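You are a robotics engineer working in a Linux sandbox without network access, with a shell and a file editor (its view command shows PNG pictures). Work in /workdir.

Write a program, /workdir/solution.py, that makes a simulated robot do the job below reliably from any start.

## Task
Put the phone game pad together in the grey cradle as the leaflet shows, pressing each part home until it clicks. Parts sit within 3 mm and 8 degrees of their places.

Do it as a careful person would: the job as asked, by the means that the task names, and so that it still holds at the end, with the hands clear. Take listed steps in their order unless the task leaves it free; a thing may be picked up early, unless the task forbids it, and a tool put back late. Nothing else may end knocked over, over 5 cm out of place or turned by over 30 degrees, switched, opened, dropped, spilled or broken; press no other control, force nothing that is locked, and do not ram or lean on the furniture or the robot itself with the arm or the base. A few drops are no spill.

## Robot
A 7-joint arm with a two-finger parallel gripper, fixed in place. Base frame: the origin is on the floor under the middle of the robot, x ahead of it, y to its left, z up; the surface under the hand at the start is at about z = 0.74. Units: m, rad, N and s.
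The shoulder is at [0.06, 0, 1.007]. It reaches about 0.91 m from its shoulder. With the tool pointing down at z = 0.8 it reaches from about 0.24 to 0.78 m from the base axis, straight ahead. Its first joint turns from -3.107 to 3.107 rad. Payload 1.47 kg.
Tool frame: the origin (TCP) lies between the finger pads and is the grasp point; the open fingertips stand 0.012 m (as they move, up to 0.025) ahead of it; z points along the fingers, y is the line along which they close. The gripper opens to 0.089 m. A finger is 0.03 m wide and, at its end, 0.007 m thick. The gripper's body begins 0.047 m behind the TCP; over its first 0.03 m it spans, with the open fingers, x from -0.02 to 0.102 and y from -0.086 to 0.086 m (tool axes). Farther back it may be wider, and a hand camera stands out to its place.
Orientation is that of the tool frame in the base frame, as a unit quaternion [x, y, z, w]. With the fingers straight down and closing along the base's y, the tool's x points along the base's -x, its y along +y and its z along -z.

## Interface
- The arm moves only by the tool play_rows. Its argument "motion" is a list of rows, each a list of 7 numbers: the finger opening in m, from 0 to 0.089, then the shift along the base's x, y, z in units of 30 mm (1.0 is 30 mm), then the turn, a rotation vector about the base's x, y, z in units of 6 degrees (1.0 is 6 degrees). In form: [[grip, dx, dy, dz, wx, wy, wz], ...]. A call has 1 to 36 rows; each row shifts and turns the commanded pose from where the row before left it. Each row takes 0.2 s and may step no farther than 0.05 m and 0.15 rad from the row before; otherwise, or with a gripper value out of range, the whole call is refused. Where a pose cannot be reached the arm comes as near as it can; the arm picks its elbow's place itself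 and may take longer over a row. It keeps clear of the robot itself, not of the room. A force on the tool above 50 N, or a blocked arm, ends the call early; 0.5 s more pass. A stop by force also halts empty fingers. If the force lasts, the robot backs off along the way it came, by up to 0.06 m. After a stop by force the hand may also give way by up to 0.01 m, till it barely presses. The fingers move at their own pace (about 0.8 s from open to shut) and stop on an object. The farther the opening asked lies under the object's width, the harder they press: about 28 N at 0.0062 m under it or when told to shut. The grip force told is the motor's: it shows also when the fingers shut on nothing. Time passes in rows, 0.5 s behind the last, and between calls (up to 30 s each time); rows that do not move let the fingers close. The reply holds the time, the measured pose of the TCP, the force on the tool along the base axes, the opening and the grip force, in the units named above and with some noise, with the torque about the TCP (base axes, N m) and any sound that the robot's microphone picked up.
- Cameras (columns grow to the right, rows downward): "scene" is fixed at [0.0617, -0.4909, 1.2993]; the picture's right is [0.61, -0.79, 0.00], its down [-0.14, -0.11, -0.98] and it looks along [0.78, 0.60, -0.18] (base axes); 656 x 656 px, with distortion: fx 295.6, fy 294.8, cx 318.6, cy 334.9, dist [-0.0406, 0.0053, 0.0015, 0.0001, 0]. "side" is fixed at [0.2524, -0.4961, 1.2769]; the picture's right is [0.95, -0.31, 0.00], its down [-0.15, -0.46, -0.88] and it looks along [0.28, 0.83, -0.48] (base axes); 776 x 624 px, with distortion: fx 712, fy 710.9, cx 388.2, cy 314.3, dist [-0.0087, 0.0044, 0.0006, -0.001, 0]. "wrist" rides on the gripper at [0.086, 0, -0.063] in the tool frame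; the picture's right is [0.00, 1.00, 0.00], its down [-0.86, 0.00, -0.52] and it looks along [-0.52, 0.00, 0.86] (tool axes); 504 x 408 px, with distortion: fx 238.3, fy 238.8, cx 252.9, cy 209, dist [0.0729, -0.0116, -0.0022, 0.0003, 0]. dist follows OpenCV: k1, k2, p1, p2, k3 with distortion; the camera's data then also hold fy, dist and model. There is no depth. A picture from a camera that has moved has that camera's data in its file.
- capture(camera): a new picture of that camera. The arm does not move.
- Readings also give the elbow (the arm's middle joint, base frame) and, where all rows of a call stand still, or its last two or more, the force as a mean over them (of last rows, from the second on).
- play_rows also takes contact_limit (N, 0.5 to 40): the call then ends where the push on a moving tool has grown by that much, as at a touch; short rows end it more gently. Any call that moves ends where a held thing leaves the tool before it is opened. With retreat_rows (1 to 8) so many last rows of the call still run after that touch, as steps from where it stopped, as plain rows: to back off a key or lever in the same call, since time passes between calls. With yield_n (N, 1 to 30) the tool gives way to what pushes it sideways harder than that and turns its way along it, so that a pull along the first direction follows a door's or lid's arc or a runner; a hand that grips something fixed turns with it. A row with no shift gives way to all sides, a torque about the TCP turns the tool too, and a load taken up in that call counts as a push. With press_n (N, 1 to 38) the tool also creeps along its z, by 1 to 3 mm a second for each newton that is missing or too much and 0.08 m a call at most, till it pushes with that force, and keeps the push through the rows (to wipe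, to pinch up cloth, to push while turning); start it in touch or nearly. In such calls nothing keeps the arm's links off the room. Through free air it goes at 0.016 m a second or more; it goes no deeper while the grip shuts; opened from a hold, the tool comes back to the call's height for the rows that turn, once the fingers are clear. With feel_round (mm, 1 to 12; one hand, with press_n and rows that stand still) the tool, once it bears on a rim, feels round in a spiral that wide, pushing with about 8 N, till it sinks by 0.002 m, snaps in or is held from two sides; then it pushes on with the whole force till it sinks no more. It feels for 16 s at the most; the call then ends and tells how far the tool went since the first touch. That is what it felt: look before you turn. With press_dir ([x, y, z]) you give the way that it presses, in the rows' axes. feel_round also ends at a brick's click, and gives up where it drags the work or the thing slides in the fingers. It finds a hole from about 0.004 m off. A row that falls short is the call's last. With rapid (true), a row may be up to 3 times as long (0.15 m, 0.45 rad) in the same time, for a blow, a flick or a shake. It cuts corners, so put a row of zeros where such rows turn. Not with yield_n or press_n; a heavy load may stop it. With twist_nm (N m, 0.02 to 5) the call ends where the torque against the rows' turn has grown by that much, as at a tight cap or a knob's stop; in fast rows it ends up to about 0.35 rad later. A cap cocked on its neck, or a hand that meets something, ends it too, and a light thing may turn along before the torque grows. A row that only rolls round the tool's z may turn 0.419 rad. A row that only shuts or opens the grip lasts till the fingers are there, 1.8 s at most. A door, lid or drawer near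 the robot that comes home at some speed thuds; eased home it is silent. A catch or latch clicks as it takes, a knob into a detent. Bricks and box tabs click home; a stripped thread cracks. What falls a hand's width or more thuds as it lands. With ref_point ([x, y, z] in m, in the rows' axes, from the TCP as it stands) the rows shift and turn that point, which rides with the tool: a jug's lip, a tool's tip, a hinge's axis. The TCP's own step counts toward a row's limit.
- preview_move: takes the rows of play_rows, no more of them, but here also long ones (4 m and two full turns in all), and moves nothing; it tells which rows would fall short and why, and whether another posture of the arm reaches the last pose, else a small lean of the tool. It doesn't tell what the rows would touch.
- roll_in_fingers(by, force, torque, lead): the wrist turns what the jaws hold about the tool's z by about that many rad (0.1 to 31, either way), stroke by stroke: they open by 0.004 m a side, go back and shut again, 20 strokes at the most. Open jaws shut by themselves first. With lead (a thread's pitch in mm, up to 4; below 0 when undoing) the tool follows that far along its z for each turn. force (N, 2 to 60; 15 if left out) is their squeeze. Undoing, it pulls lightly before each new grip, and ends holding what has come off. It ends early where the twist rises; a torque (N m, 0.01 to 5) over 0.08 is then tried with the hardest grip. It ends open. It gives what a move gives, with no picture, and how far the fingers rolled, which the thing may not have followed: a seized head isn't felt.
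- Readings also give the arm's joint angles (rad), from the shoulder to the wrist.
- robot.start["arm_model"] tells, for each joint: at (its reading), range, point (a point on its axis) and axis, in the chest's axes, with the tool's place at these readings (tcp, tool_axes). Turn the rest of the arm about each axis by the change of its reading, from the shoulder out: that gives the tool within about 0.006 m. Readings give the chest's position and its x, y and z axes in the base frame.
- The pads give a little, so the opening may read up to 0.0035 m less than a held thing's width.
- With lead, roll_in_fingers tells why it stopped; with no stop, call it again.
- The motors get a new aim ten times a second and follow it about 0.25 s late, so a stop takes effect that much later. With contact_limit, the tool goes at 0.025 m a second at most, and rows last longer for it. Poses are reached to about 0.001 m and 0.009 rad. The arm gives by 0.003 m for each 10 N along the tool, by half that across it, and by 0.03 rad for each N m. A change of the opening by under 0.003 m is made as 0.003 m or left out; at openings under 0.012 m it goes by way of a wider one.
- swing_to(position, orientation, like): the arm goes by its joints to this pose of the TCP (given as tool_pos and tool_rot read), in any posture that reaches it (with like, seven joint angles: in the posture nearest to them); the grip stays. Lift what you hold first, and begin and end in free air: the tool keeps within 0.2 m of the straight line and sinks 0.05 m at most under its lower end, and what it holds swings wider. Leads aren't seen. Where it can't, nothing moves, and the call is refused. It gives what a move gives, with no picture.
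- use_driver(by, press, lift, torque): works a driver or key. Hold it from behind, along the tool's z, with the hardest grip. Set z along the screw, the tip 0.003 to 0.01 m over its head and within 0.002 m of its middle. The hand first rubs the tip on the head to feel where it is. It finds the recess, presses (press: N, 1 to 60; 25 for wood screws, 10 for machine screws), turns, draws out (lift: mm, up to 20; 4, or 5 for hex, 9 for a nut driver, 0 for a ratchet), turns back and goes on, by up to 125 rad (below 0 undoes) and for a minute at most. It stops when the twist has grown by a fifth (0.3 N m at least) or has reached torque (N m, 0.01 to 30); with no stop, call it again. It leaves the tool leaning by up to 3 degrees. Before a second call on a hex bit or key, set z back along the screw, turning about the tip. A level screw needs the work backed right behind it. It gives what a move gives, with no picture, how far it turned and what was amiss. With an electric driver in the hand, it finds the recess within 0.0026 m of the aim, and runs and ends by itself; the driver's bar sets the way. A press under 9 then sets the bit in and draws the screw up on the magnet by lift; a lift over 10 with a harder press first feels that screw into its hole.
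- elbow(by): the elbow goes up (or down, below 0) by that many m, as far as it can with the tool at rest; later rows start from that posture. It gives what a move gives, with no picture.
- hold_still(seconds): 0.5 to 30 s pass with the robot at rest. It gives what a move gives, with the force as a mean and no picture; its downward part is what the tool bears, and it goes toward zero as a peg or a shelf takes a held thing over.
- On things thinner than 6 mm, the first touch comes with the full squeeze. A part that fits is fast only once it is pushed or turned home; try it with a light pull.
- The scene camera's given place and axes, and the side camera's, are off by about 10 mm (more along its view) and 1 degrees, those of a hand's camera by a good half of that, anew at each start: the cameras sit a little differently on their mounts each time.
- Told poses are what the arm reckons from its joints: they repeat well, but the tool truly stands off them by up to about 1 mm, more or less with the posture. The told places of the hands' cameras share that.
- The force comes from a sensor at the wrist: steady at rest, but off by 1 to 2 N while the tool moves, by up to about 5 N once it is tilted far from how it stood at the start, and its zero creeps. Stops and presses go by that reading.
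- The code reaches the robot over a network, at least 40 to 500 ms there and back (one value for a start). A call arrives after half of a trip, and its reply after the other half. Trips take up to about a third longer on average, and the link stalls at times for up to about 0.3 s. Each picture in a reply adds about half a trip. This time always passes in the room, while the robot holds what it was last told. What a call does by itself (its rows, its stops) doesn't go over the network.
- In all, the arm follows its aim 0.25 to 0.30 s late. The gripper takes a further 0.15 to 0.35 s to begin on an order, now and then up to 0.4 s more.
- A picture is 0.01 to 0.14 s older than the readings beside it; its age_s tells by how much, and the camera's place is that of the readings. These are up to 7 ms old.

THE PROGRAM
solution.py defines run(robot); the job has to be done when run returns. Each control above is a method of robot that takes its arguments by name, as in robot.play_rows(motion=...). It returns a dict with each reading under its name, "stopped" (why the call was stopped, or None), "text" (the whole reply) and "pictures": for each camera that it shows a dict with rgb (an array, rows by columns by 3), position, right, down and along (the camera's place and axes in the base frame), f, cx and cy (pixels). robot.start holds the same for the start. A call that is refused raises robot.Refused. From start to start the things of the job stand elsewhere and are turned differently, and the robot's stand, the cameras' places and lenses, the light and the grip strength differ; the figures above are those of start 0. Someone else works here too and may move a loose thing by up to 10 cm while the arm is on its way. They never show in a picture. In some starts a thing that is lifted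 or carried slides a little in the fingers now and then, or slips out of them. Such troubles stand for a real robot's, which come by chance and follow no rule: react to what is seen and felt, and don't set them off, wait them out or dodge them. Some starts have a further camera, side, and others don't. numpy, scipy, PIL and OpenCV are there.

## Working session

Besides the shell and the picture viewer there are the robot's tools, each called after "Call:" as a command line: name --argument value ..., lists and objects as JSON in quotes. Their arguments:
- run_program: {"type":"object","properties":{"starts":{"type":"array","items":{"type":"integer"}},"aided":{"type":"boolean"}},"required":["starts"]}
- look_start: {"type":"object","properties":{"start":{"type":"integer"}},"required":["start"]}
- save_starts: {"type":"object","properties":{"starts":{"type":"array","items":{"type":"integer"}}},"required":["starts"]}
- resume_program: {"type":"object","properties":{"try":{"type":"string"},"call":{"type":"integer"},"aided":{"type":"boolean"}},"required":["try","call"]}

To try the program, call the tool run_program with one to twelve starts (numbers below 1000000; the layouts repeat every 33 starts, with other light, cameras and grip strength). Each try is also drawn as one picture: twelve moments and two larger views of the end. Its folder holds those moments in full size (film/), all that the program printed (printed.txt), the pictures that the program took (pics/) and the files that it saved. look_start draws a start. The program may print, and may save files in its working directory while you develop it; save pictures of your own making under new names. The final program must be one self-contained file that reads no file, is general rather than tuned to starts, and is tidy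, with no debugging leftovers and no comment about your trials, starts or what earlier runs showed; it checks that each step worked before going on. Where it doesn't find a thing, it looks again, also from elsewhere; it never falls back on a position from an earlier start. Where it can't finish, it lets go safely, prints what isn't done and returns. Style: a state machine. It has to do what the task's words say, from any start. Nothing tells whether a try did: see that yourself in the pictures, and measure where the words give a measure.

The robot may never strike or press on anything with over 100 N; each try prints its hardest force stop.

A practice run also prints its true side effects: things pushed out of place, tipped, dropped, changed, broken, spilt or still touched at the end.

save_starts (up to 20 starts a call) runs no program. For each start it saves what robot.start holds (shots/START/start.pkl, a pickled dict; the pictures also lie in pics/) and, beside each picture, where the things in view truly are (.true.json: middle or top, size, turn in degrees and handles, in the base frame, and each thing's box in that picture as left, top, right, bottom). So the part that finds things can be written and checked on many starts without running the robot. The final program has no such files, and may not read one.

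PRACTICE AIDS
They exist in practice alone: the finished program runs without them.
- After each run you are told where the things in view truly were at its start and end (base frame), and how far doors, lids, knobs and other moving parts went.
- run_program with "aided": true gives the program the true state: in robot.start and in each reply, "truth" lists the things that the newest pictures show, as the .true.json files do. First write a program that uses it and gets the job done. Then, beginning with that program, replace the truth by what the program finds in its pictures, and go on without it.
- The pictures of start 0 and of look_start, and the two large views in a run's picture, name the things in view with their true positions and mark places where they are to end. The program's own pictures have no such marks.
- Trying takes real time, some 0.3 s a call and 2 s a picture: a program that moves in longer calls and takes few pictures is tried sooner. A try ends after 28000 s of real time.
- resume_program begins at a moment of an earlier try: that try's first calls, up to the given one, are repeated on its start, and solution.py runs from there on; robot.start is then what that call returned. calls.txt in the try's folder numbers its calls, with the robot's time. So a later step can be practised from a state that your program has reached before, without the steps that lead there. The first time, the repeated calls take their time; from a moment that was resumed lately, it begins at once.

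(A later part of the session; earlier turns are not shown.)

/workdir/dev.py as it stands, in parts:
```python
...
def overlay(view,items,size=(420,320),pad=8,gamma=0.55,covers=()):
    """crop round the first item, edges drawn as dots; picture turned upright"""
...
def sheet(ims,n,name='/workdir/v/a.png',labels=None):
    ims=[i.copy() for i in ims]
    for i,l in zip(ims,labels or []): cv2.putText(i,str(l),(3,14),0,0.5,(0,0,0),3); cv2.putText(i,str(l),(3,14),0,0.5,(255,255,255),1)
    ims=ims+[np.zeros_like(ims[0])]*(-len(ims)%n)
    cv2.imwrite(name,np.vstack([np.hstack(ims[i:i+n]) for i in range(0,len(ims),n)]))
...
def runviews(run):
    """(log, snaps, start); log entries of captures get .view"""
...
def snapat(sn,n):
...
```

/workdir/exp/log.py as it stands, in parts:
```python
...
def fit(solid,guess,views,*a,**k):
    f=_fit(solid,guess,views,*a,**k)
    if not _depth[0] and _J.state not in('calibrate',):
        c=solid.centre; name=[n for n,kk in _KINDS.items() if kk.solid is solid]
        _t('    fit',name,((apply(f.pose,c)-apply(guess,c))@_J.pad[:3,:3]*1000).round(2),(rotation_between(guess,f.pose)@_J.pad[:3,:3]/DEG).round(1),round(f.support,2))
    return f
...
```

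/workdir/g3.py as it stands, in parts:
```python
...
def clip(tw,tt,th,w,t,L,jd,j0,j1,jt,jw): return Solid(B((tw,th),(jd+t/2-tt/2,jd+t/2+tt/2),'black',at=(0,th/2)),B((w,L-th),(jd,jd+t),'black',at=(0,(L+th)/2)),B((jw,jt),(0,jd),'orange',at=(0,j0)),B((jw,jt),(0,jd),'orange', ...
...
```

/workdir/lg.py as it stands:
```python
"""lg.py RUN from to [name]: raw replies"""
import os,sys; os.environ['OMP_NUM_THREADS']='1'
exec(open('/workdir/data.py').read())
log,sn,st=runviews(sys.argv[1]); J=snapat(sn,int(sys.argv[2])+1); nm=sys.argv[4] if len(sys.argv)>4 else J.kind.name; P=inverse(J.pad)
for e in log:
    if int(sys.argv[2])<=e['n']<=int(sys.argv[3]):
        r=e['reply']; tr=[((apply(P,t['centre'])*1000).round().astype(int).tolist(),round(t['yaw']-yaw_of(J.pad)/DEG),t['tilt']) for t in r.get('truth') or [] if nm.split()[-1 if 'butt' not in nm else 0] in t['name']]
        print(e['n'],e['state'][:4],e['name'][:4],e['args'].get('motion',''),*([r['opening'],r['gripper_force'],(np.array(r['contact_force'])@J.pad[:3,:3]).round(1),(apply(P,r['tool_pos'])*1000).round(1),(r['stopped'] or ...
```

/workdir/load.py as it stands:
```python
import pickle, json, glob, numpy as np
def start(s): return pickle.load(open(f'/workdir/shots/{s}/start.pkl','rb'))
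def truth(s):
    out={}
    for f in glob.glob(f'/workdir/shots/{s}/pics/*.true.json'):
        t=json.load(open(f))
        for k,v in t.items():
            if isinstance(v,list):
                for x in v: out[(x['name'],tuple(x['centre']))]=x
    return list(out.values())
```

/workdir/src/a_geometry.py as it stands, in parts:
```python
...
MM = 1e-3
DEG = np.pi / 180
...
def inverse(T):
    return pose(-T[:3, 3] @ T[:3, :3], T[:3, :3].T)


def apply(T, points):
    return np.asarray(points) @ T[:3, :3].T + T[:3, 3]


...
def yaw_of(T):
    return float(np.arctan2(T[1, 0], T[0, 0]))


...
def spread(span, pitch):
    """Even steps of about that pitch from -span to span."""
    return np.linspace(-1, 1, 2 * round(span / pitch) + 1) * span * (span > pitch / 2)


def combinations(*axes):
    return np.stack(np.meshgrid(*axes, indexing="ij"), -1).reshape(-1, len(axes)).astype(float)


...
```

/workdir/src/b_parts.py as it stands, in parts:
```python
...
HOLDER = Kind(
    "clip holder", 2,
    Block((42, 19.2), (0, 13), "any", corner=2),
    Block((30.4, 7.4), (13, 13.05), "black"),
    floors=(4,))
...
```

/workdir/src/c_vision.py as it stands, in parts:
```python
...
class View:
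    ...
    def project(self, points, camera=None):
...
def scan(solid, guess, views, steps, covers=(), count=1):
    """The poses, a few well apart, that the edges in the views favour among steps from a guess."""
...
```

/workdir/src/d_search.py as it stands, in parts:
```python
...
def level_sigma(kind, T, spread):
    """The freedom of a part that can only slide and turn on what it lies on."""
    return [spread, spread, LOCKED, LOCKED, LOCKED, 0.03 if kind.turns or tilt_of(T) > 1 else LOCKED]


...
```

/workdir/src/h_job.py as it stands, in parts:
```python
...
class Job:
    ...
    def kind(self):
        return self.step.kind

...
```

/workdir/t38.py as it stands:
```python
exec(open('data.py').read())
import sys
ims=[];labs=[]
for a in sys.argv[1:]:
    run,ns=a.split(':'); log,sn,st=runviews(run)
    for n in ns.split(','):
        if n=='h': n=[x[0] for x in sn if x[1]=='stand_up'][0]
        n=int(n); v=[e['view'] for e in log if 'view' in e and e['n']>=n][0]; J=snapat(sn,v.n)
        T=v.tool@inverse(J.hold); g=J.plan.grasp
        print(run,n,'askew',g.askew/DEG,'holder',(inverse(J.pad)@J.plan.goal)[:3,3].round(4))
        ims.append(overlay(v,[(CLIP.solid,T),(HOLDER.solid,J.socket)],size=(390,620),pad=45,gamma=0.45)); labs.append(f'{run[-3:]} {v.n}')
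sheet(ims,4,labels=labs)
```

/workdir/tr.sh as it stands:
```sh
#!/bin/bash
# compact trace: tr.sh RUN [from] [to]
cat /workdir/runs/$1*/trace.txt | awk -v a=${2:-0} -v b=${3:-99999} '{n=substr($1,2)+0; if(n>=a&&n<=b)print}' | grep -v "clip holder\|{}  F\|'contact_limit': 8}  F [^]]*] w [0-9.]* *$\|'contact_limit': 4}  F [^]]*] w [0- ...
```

View /workdir/v/a.png

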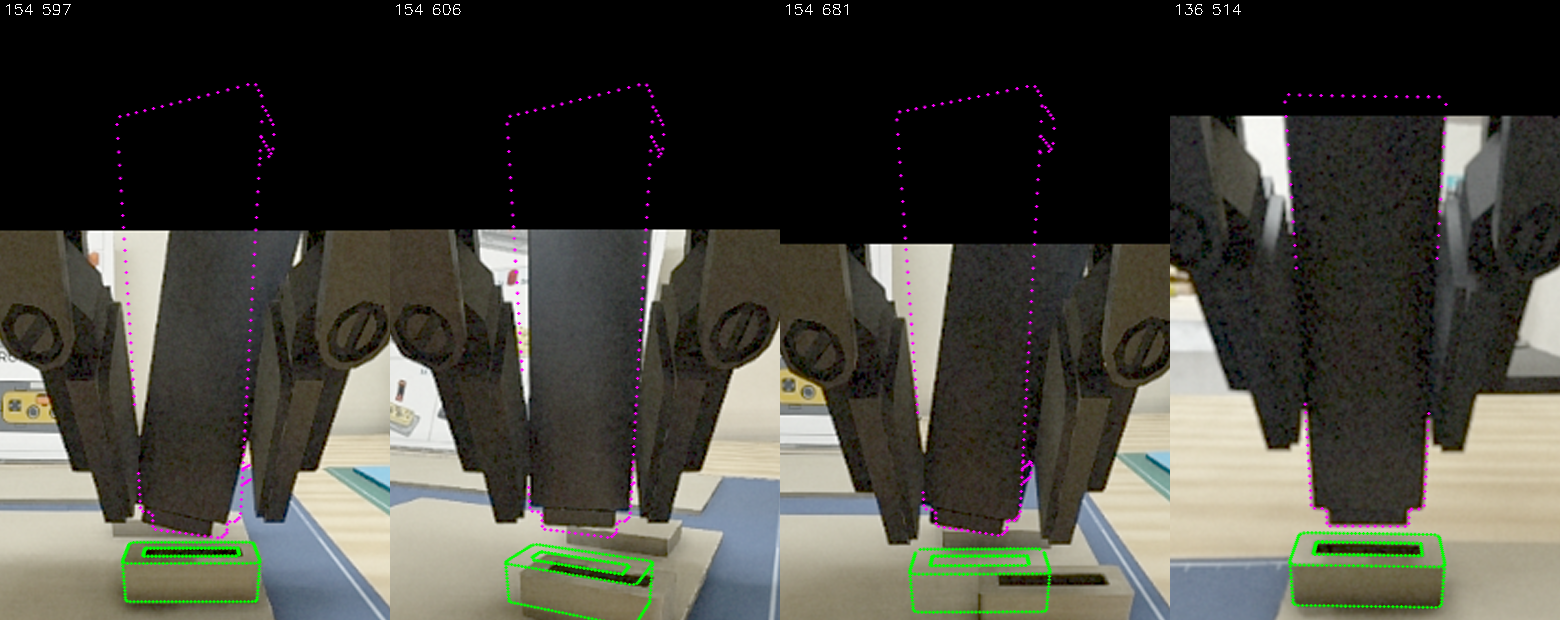

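```bash
cd /workdir && W=700 ./tr.sh 022_start139 554 590 | cut -c1-600; grep -h "clip holder" runs/022_start136/trace.txt | tail -2; python t38.py 022_start139:h 022_start136:h; python - <<'E'
exec(open('/workdir/data.py').read())
im=cv2.imread('/workdir/v/a.png')[350:,:780]
log,sn,st=runviews('022_start154'); ims=[]
for n in (639,653,735):
    v=[e['view'] for e in log if 'view' in e and e['n']>=n][0]; J=snapat(sn,v.n); H=[t for t in J.fixtures if t.kind is HOLDER][0]
    b=scan(HOLDER.solid,H.pose,[v],combinations(spread(0.03,MM),spread(0.03,MM),0,0,0,spread(0.2,0.04)))[0]
    f=fit(HOLDER.solid,b.pose,[v],level_sigma(HOLDER,H.pose,3*MM)); L=inverse(J.pad)@f.pose; print(n,b.support,f.support,L[:3,3],yaw_of(L)/DEG)
    ims.append(overlay(v,[(HOLDER.solid,f.pose)],size=(520,420),pad=10,gamma=0.45))
cv2.imwrite('/workdir/v/a.png',np.vstack([np.hstack(ims),cv2.resize(im,None,fx=2,fy=2,interpolation=cv2.INTER_CUBIC)]))
E
```

```text
 | fit phone clip [-0.07 0.71 0. ] [-0. -0. 1.6] 0.87 | fit phone clip [0.31 -0.02 0.45] [2.7 0. 0.4] 0.75
[554] STAND_UP 16 phone clip | c2 [-0. -0.5 12. ] F [0.6 -0.8 -0.4] LIM  | p5 [-1. -0.7 8.8] F [0.6 -0.4 -1.2] | p10feel2.5} [-0.4 0.8 -0.4] F [0.6 -0.1 0.8] stopped in row 5: it sank and bears again, or is held from two sides;  | p1 [-0.4 0.8 -0.4] F [0.4 -0.5 0.3] 
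[561] LOCATE 16 phone clip | examine [280.2 -28.4 5.9] y-0.2 t1.5 0.72 | at [280.2 -28.4 5.9] y-0.2 t1.5 plan home w30/38 l0>-0 [-0. -0.2 77.9] cpu7
[566] PICK 16 phone clip | fit phone clip [0.52 0.73 0. ] [0. 0. -1.6] 0.63
[573] CARRY 16 phone clip | fit phone clip [0.83 0.38 0. ] [-0. -0. 0.8] 0.6 | fit phone clip [0.57 -0.17 -0.25] [0.3 -0. 0.3] 0.62 | fit cradle [-0.03 0.33 0. ] [-0. -0. 0.1] 0.76 | fit cover [0.52 -0.07 0. ] [-0. -0. 0.] 0.92
[575] SEAT 16 phone clip | c2 [-0.3 0.5 4.4] F [0.4 0.4 -0.1] LIM  | p5 [-0.4 1.1 2.6] F [0.8 0.2 3.9] | p10 [-0.8 1.7 2.4] F [0.3 -0.6 8.6] | p16 [-0.3 2.6 1.4] F [1.8 -0.9 14.5] snap | p1 [0.3 0.9 1.7] F [0.1 1.4 1.7] 
[583] ADVANCE 16 phone clip
[583] FINISH 17 phone clip

[60 t125]     fit ['clip holder'] [ 0.27 -0.11  0.  ] [ 0.  -0.  -2.8] 0.67
[514 t1038]     fit ['clip holder'] [-0.47 -0.06 -0.  ] [ 0.  -0.  -0.4] 0.89
022_start139 554 askew 12.0 holder [ 0.2823 -0.0283  0.0041]
022_start136 514 askew 0.0 holder [ 0.2561 -0.0475  0.0041]
639 0.7401568603515625 1.0 [ 0.302  -0.0439  0.004 ] -0.5417412426695102
653 0.7182948811848958 0.34540557861328125 [ 0.3044 -0.0449  0.004 ] -5.1802627885120485
735 0.46998735165507377 0.2838178168402778 [ 0.3014 -0.0532  0.0041] -1.0992101257365061
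```

View /workdir/v/a.png

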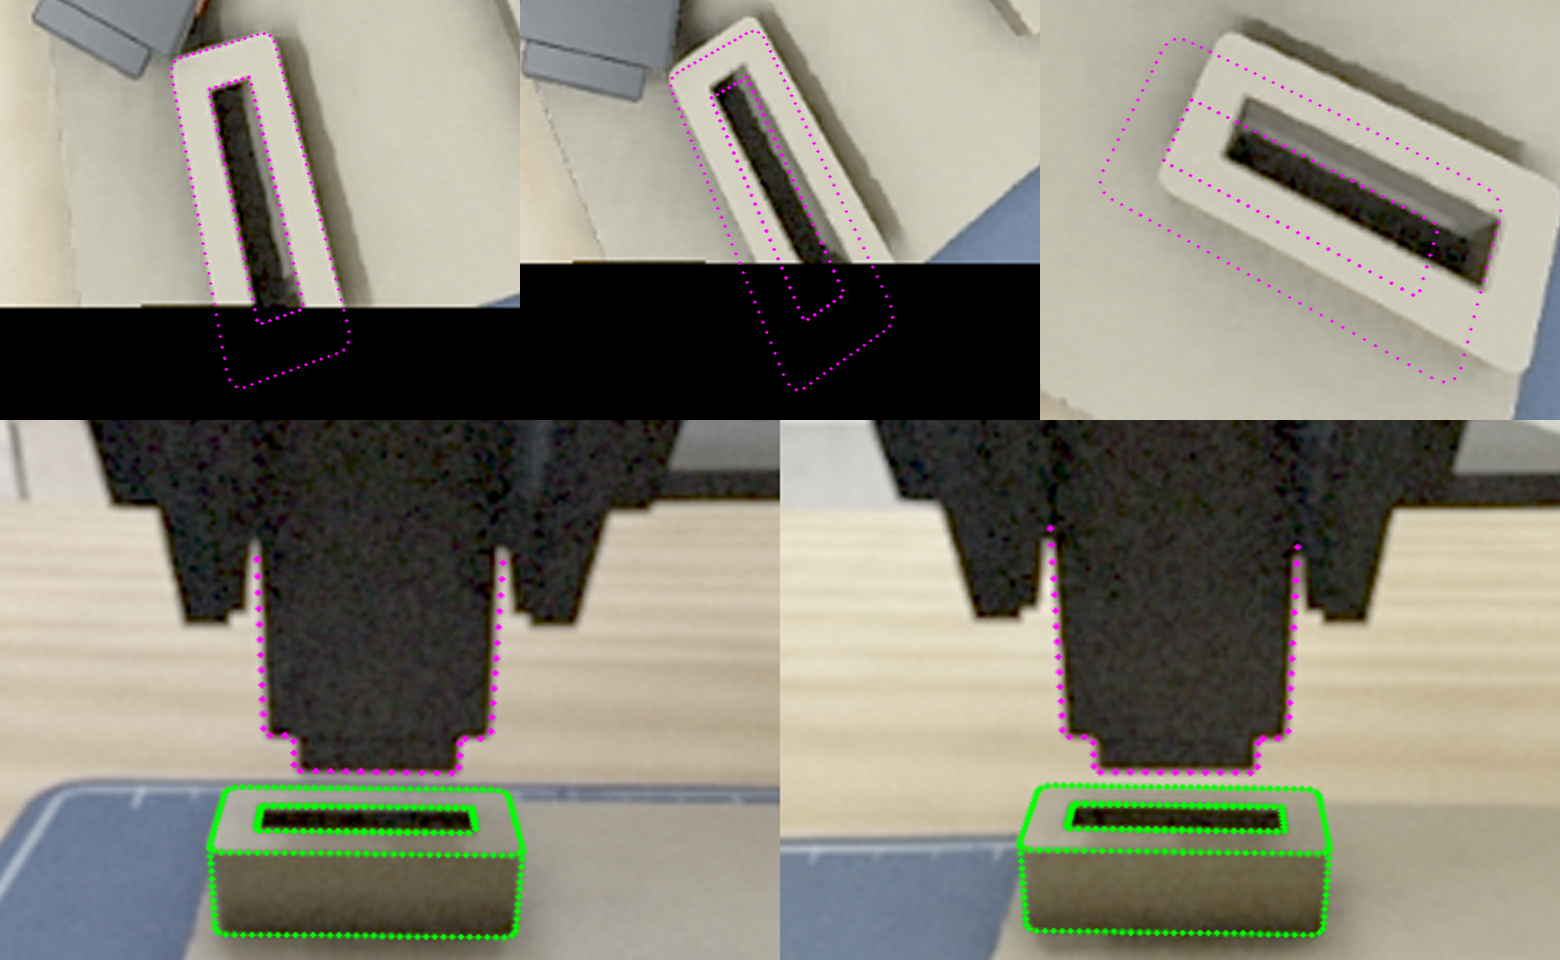

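```bash
cd /workdir && export OMP_NUM_THREADS=1; python - <<'E'
from load import start,truth
seen={}
for s in (0,1,3):
  for t in truth(s):
    if t['tilt']<2: seen.setdefault(t['name'],(t['size'],t['foot_top_z']))
for k,v in seen.items(): print(k,v)
E
python lg.py 022_start134 348 351 | cut -c1-90; grep -h -A3 "^.*PRESS" runs/022_start1*/trace.txt | grep "PRESS\|contact_limit" | cut -c1-75 | paste - - | awk '{$1="";$2="";print}' | cut -c1-130
```

```text
pad shell ([0.154, 0.058, 0.02], [0.744, 0.764])
pouch cell ([0.05, 0.032, 0.008], [0.752, 0.759])
rumble motor ([0.014, 0.024, 0.011], [0.74, 0.751])
pad circuit board ([0.128, 0.042, 0.005], [0.752, 0.757])
stick module ([0.015, 0.015, 0.017], [0.74, 0.757])
pad cover ([0.154, 0.058, 0.018], [0.744, 0.762])
steering key ([0.024, 0.024, 0.013], [0.74, 0.753])
red button ([0.009, 0.009, 0.011], [0.74, 0.751])
orange button ([0.01, 0.01, 0.012], [0.74, 0.752])
teal button ([0.01, 0.01, 0.012], [0.74, 0.752])
purple button ([0.01, 0.01, 0.012], [0.74, 0.752])
white button ([0.01, 0.01, 0.012], [0.74, 0.752])
thumb cap ([0.02, 0.019, 0.019], [0.74, 0.759])
348 pick play 1 0.0172 0.0 [-0.3 -0.4 -0. ] [-119.3  -51.2   60.2]   [([-114, -52, 4], 160
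349 pick play 1 0.0172 0.2 [-0.5 -0.6 -0. ] [-119.3  -51.3   41.5]   [([-114, -52, 4], 160
350 pick play 4 0.0172 0.1 [-0.3 -0.6 -0. ] [-119.5  -51.2   29.5]   [([-114, -52, 4], 160
351 pick play 1 0.0112 27.6 [-0.3 -0.6 -0. ] [-119.5  -51.2   29.6]   [([-115, -53, 5], 16
  PRESS 3 cell [165 t397] {'contact_limit': 2} [-0.8 -0.1 32.8] F [-0.3 0.2 1.3] w 0
  PRESS 4 board [225 t523] {'contact_limit': 2} [-0.4 0.4 27.3] F [-0.4 -0.1 1.9] w 0
  PRESS 3 cell [167 t388] {'contact_limit': 2} [ 0.7 0.6 32.8] F [-0.2 -0.6 0.4] w 0
  PRESS 4 board [200 t461] {'contact_limit': 2} [ 0.3 0.3 30.4] F [-0.3 -0.5 1.1] w 0
  PRESS 8 red button [424 t932] {'contact_limit': 2} [-1.1 -0.1 34.5] F [-0.4 -0.9 0.9] w 0
  PRESS 3 cell [157 t351] {'contact_limit': 2} [-0.2 0.5 32.8] F [-0.2 0.1 1.2] w 0
  PRESS 4 board [211 t456] {'contact_limit': 2} [-0. -0. 30.8] F [0.3 0.1 1.1] w 0.0
  PRESS 3 cell [198 t456] {'contact_limit': 2} [ 0. 0.7 32.7] F [ 0.1 -0.4 0.5] w 0
  PRESS 4 board [233 t525] {'contact_limit': 2} [-0.7 0.8 30.1] F [ 0.2 -0.1 0.8] w 0
  PRESS 3 cell [157 t370] {'contact_limit': 2} [-0.7 -0. 33. ] F [0.3 0.5 0.8] w 0.0
  PRESS 4 board [192 t447] {'contact_limit': 2} [-0.4 0.4 27.6] F [0.3 0.1 0.7] w 0.0
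  PRESS 3 cell [166 t414] {'contact_limit': 2} [ 0.5 0. 32.9] F [-0.4 -0.1 0.8] w 0
  PRESS 4 board [201 t500] {'contact_limit': 2} [-0.7 0.6 30.5] F [-0.5 -0. 0.9] w 0
  PRESS 3 cell [178 t422] {'contact_limit': 2} [ 0. 0.5 32.5] F [ 0.2 -0.6 0.3] w 0
  PRESS 4 board [259 t625] {'contact_limit': 2} [-0.2 1. 27.3] F [0.4 0.1 0.4] w 0.0
  PRESS 2 motor [144 t360] {'contact_limit': 2} [-0.2 0.7 36.3] F [ 0.1 -0.1 1.3] w 0
  PRESS 3 cell [179 t437] {'contact_limit': 2} [ 0.1 1.2 32.7] F [0.5 0.2 1. ] w 0.0
  PRESS 4 board [259 t622] {'contact_limit': 2} [-0.2 0.5 30.2] F [0.6 0.3 0.9] w 0.0
```

```bash
cd /workdir && W=700 ./tr.sh 022_start134 406 432; python lg.py 022_start134 408 431 | cut -c1-140; for s in 134 136 139 147 154; do echo $s $(grep -c " snap" runs/022_start$s/trace.txt) $(grep -c " pop" runs/022_start$s/trace.txt); done
```

```text
[406] CARRY 8 red button | fit red button [-0.08 -0.11 -0. ] [-0. 0. -0.] 0.84 | fit red button [-0.01 -0.1 0.44] [0. -0. -0.] 0.84 | fit cradle [0.2 -0.07 0. ] [0. -0. -0.] 0.87 | fit cover [0.05 -0.34 0. ] [-0. 0. 0.] 0.79
[409] SEAT 8 red button | c2 [-0.5 0.6 -0.2] F [-0.4 -0.5 1. ] LIM  | p5 [-0.5 1.1 -0.7] F [-0.5 -0.3 4.3] | p10 [-0.9 1.9 -0.6] F [-0.2 -0.4 8.2] | p16 [-1.1 2.1 -0.7] F [0.6 -2.2 14.8] | p24 [-1.3 2. -0.8] F [-0. -1.7 22.5] | p1 [-0.1 -2.5 -0.3] F [-0.9 1.5 2.2] 
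[418] INSPECT 8 red button | examine [1.1 7.5 36.6] y-0.4 t1.2 0.76
[422] PRESS 8 red button | c2 [-1.1 -0.1 34.5] F [-0.4 -0.9 0.9] LIM  | p4} [-0.7 0.3 34.1] F [-0.2 -1.1 3.9] | p10 [-1. 1. 33.7] F [0.1 -1.9 9.4] | p16 [-1.4 1.5 33.2] F [0.2 -1.9 14.5] | p24 [-1.3 0.9 32.5] F [-0.6 -4.2 24.3] | p32 [-1.5 0.6 31.3] F [-0. -4.8 33.8] | p1 [0. -6.1 34.4] F [-0.2 -0.4 2.2] 
[431] ADVANCE 8 red button
[431] LOCATE 9 steering key

408 carr play 11 0.0088 28.2 [-0.4 -0.7 -0.3] [-0.6  6.7 89.3]   [([-1, 7, 64], 21, 179)]
409 carr capt  [([-1, 7, 64], 21, 179)]
410 seat play 1 0.0088 27.9 [-0.2 -0.5 -0.1] [-0.8  6.8 87. ]   [([-1, 7, 62], 21, 179)]
411 seat play 12 0.0088 28.0 [-0.4 -0.5  1. ] [-0.1  7.1 67.2] stopped in row 12: the force on the tool changed b  [([-1, 7, 42], 21, 179)]
412 seat play 5 0.0088 27.8 [-0.5 -0.3  4.3] [-0.1  7.6 66.7]   [([-1, 8, 42], 21, 179)]
413 seat play 5 0.0088 27.8 [-0.2 -0.4  8.2] [-0.6  8.4 66.8]   [([-1, 8, 42], 21, 179)]
414 seat play 5 0.0088 28.1 [ 0.6 -2.2 14.8] [-0.8  8.6 66.7]   [([-1, 8, 42], 21, 179)]
415 seat play 5 0.0088 27.7 [-0.  -1.7 22.5] [-1.   8.5 66.6]   [([-1, 8, 42], 21, 179)]
416 seat play 7 0.0088 27.9 [-0.9  1.5  2.2] [ 0.3  4.  67.1]   [([0, 4, 42], 21, 179)]
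417 seat play 1 0.012 1.1 [-0.3 -1.3  3.9] [ 0.4  2.9 66.9]   [([0, 5, 42], 21, 179)]
418 seat play 1 0.0116 0.0 [-0.3 -0.7 -0.2] [  1.1   3.5 100.8]   [([0, 8, 43], 16, 180)]
419 insp play 4 0.0884 0.1 [-0.5 -0.6 -0.2] [ 52.6   3.9 107.1]   [([0, 8, 43], 16, 180)]
420 insp capt  [([0, 8, 43], 16, 180)]
421 insp play 13 0.0884 0.0 [-0.1 -0.8 -0.1] [ 1.9 -1.  97. ]   [([0, 8, 43], 16, 180)]
422 insp capt  [([0, 8, 43], 16, 180)]
423 pres play 13 0.0 22.4 [-0.3 -0.9 -0. ] [-0.7  6.7 93.6]   [([0, 8, 43], 16, 180)]
424 pres play 15 0.0 22.1 [-0.4 -0.9  0.9] [-0.9  6.7 71.5] stopped in row 14: the force on the tool changed b  [([0, 8, 42], 16, 180)]
425 pres play 5 0.0 22.0 [-0.2 -1.1  3.9] [-0.5  7.1 71.1]   [([0, 8, 42], 16, 179)]
426 pres play 5 0.0 21.8 [ 0.1 -1.9  9.4] [-0.8  7.8 70.7]   [([0, 9, 42], 16, 179)]
427 pres play 5 0.0 21.6 [ 0.2 -1.9 14.5] [-1.2  8.3 70.2]   [([0, 10, 41], 16, 179)]
428 pres play 5 0.0 22.3 [-0.6 -4.2 24.3] [-1.1  7.7 69.5]   [([0, 10, 41], 16, 178)]
429 pres play 5 0.0 21.5 [-0.  -4.8 33.8] [-1.3  7.4 68.3]   [([0, 9, 40], 15, 176)]
430 pres play 7 0.0 23.0 [-0.2 -0.4  2.2] [ 0.3  0.7 71.4]   [([1, 4, 42], 15, 176)]
431 pres play 1 0.0 22.8 [-0.5 -0.8 -0.1] [  0.7   0.1 106. ]   [([1, 5, 43], 16, 180)]
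134 15 0
136 16 0
139 16 0
147 16 0
154 15 0
```

```bash
cd /workdir && export OMP_NUM_THREADS=1; cat > t39.py <<'E'
exec(open('data.py').read())
import sys
ims=[];labs=[]
for a in sys.argv[1:]:
    run,ns=a.split(':'); log,sn,st=runviews(run)
    for n in map(int,ns.split(',')):
        v=[e['view'] for e in log if 'view' in e and e['n']>=n][0]; m=[x[0] for x in sn if x[0]>=v.n and x[1]=='pick'] ; J=snapat(sn,v.n if v.state=='pick' else m[0])
        T=J.part.pose; c=v.project(apply(T,J.kind.solid.centre)); z=v.project(apply(T,J.kind.solid.centre*(1,1,3.2))); s=260/ (0.021/np.linalg.norm(v.eye-T[:3,3])*238)
        A=np.array([[-s,0,130+c[0]*s],[0,-s,130+c[1]*s]]); im=cv2.warpAffine((255*(np.clip(v.rgb[:,:,::-1],0,255)/255.)**0.8).astype(np.uint8),A,(260,260),flags=cv2.INTER_LANCZOS4)
        q=A@[*z,1]; cv2.circle(im,(int(np.clip(q[0],5,255)),int(np.clip(q[1],5,255))),4,(255,0,255),-1)
        ims.append(im); labs.append(f'{run[-3:]} {v.n} {J.kind.name[:4]} {np.linalg.norm(v.eye-T[:3,3])*1000:.0f}')
sheet(ims,6,labels=labs)
E
python t39.py 022_start134:332,334,336,359,362,365,377,380,382,396,399,402 022_start141:415,418,425,434,436,440 022_start136:300,303,306 022_start132:387,390,393
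```

```text
(no output)
```

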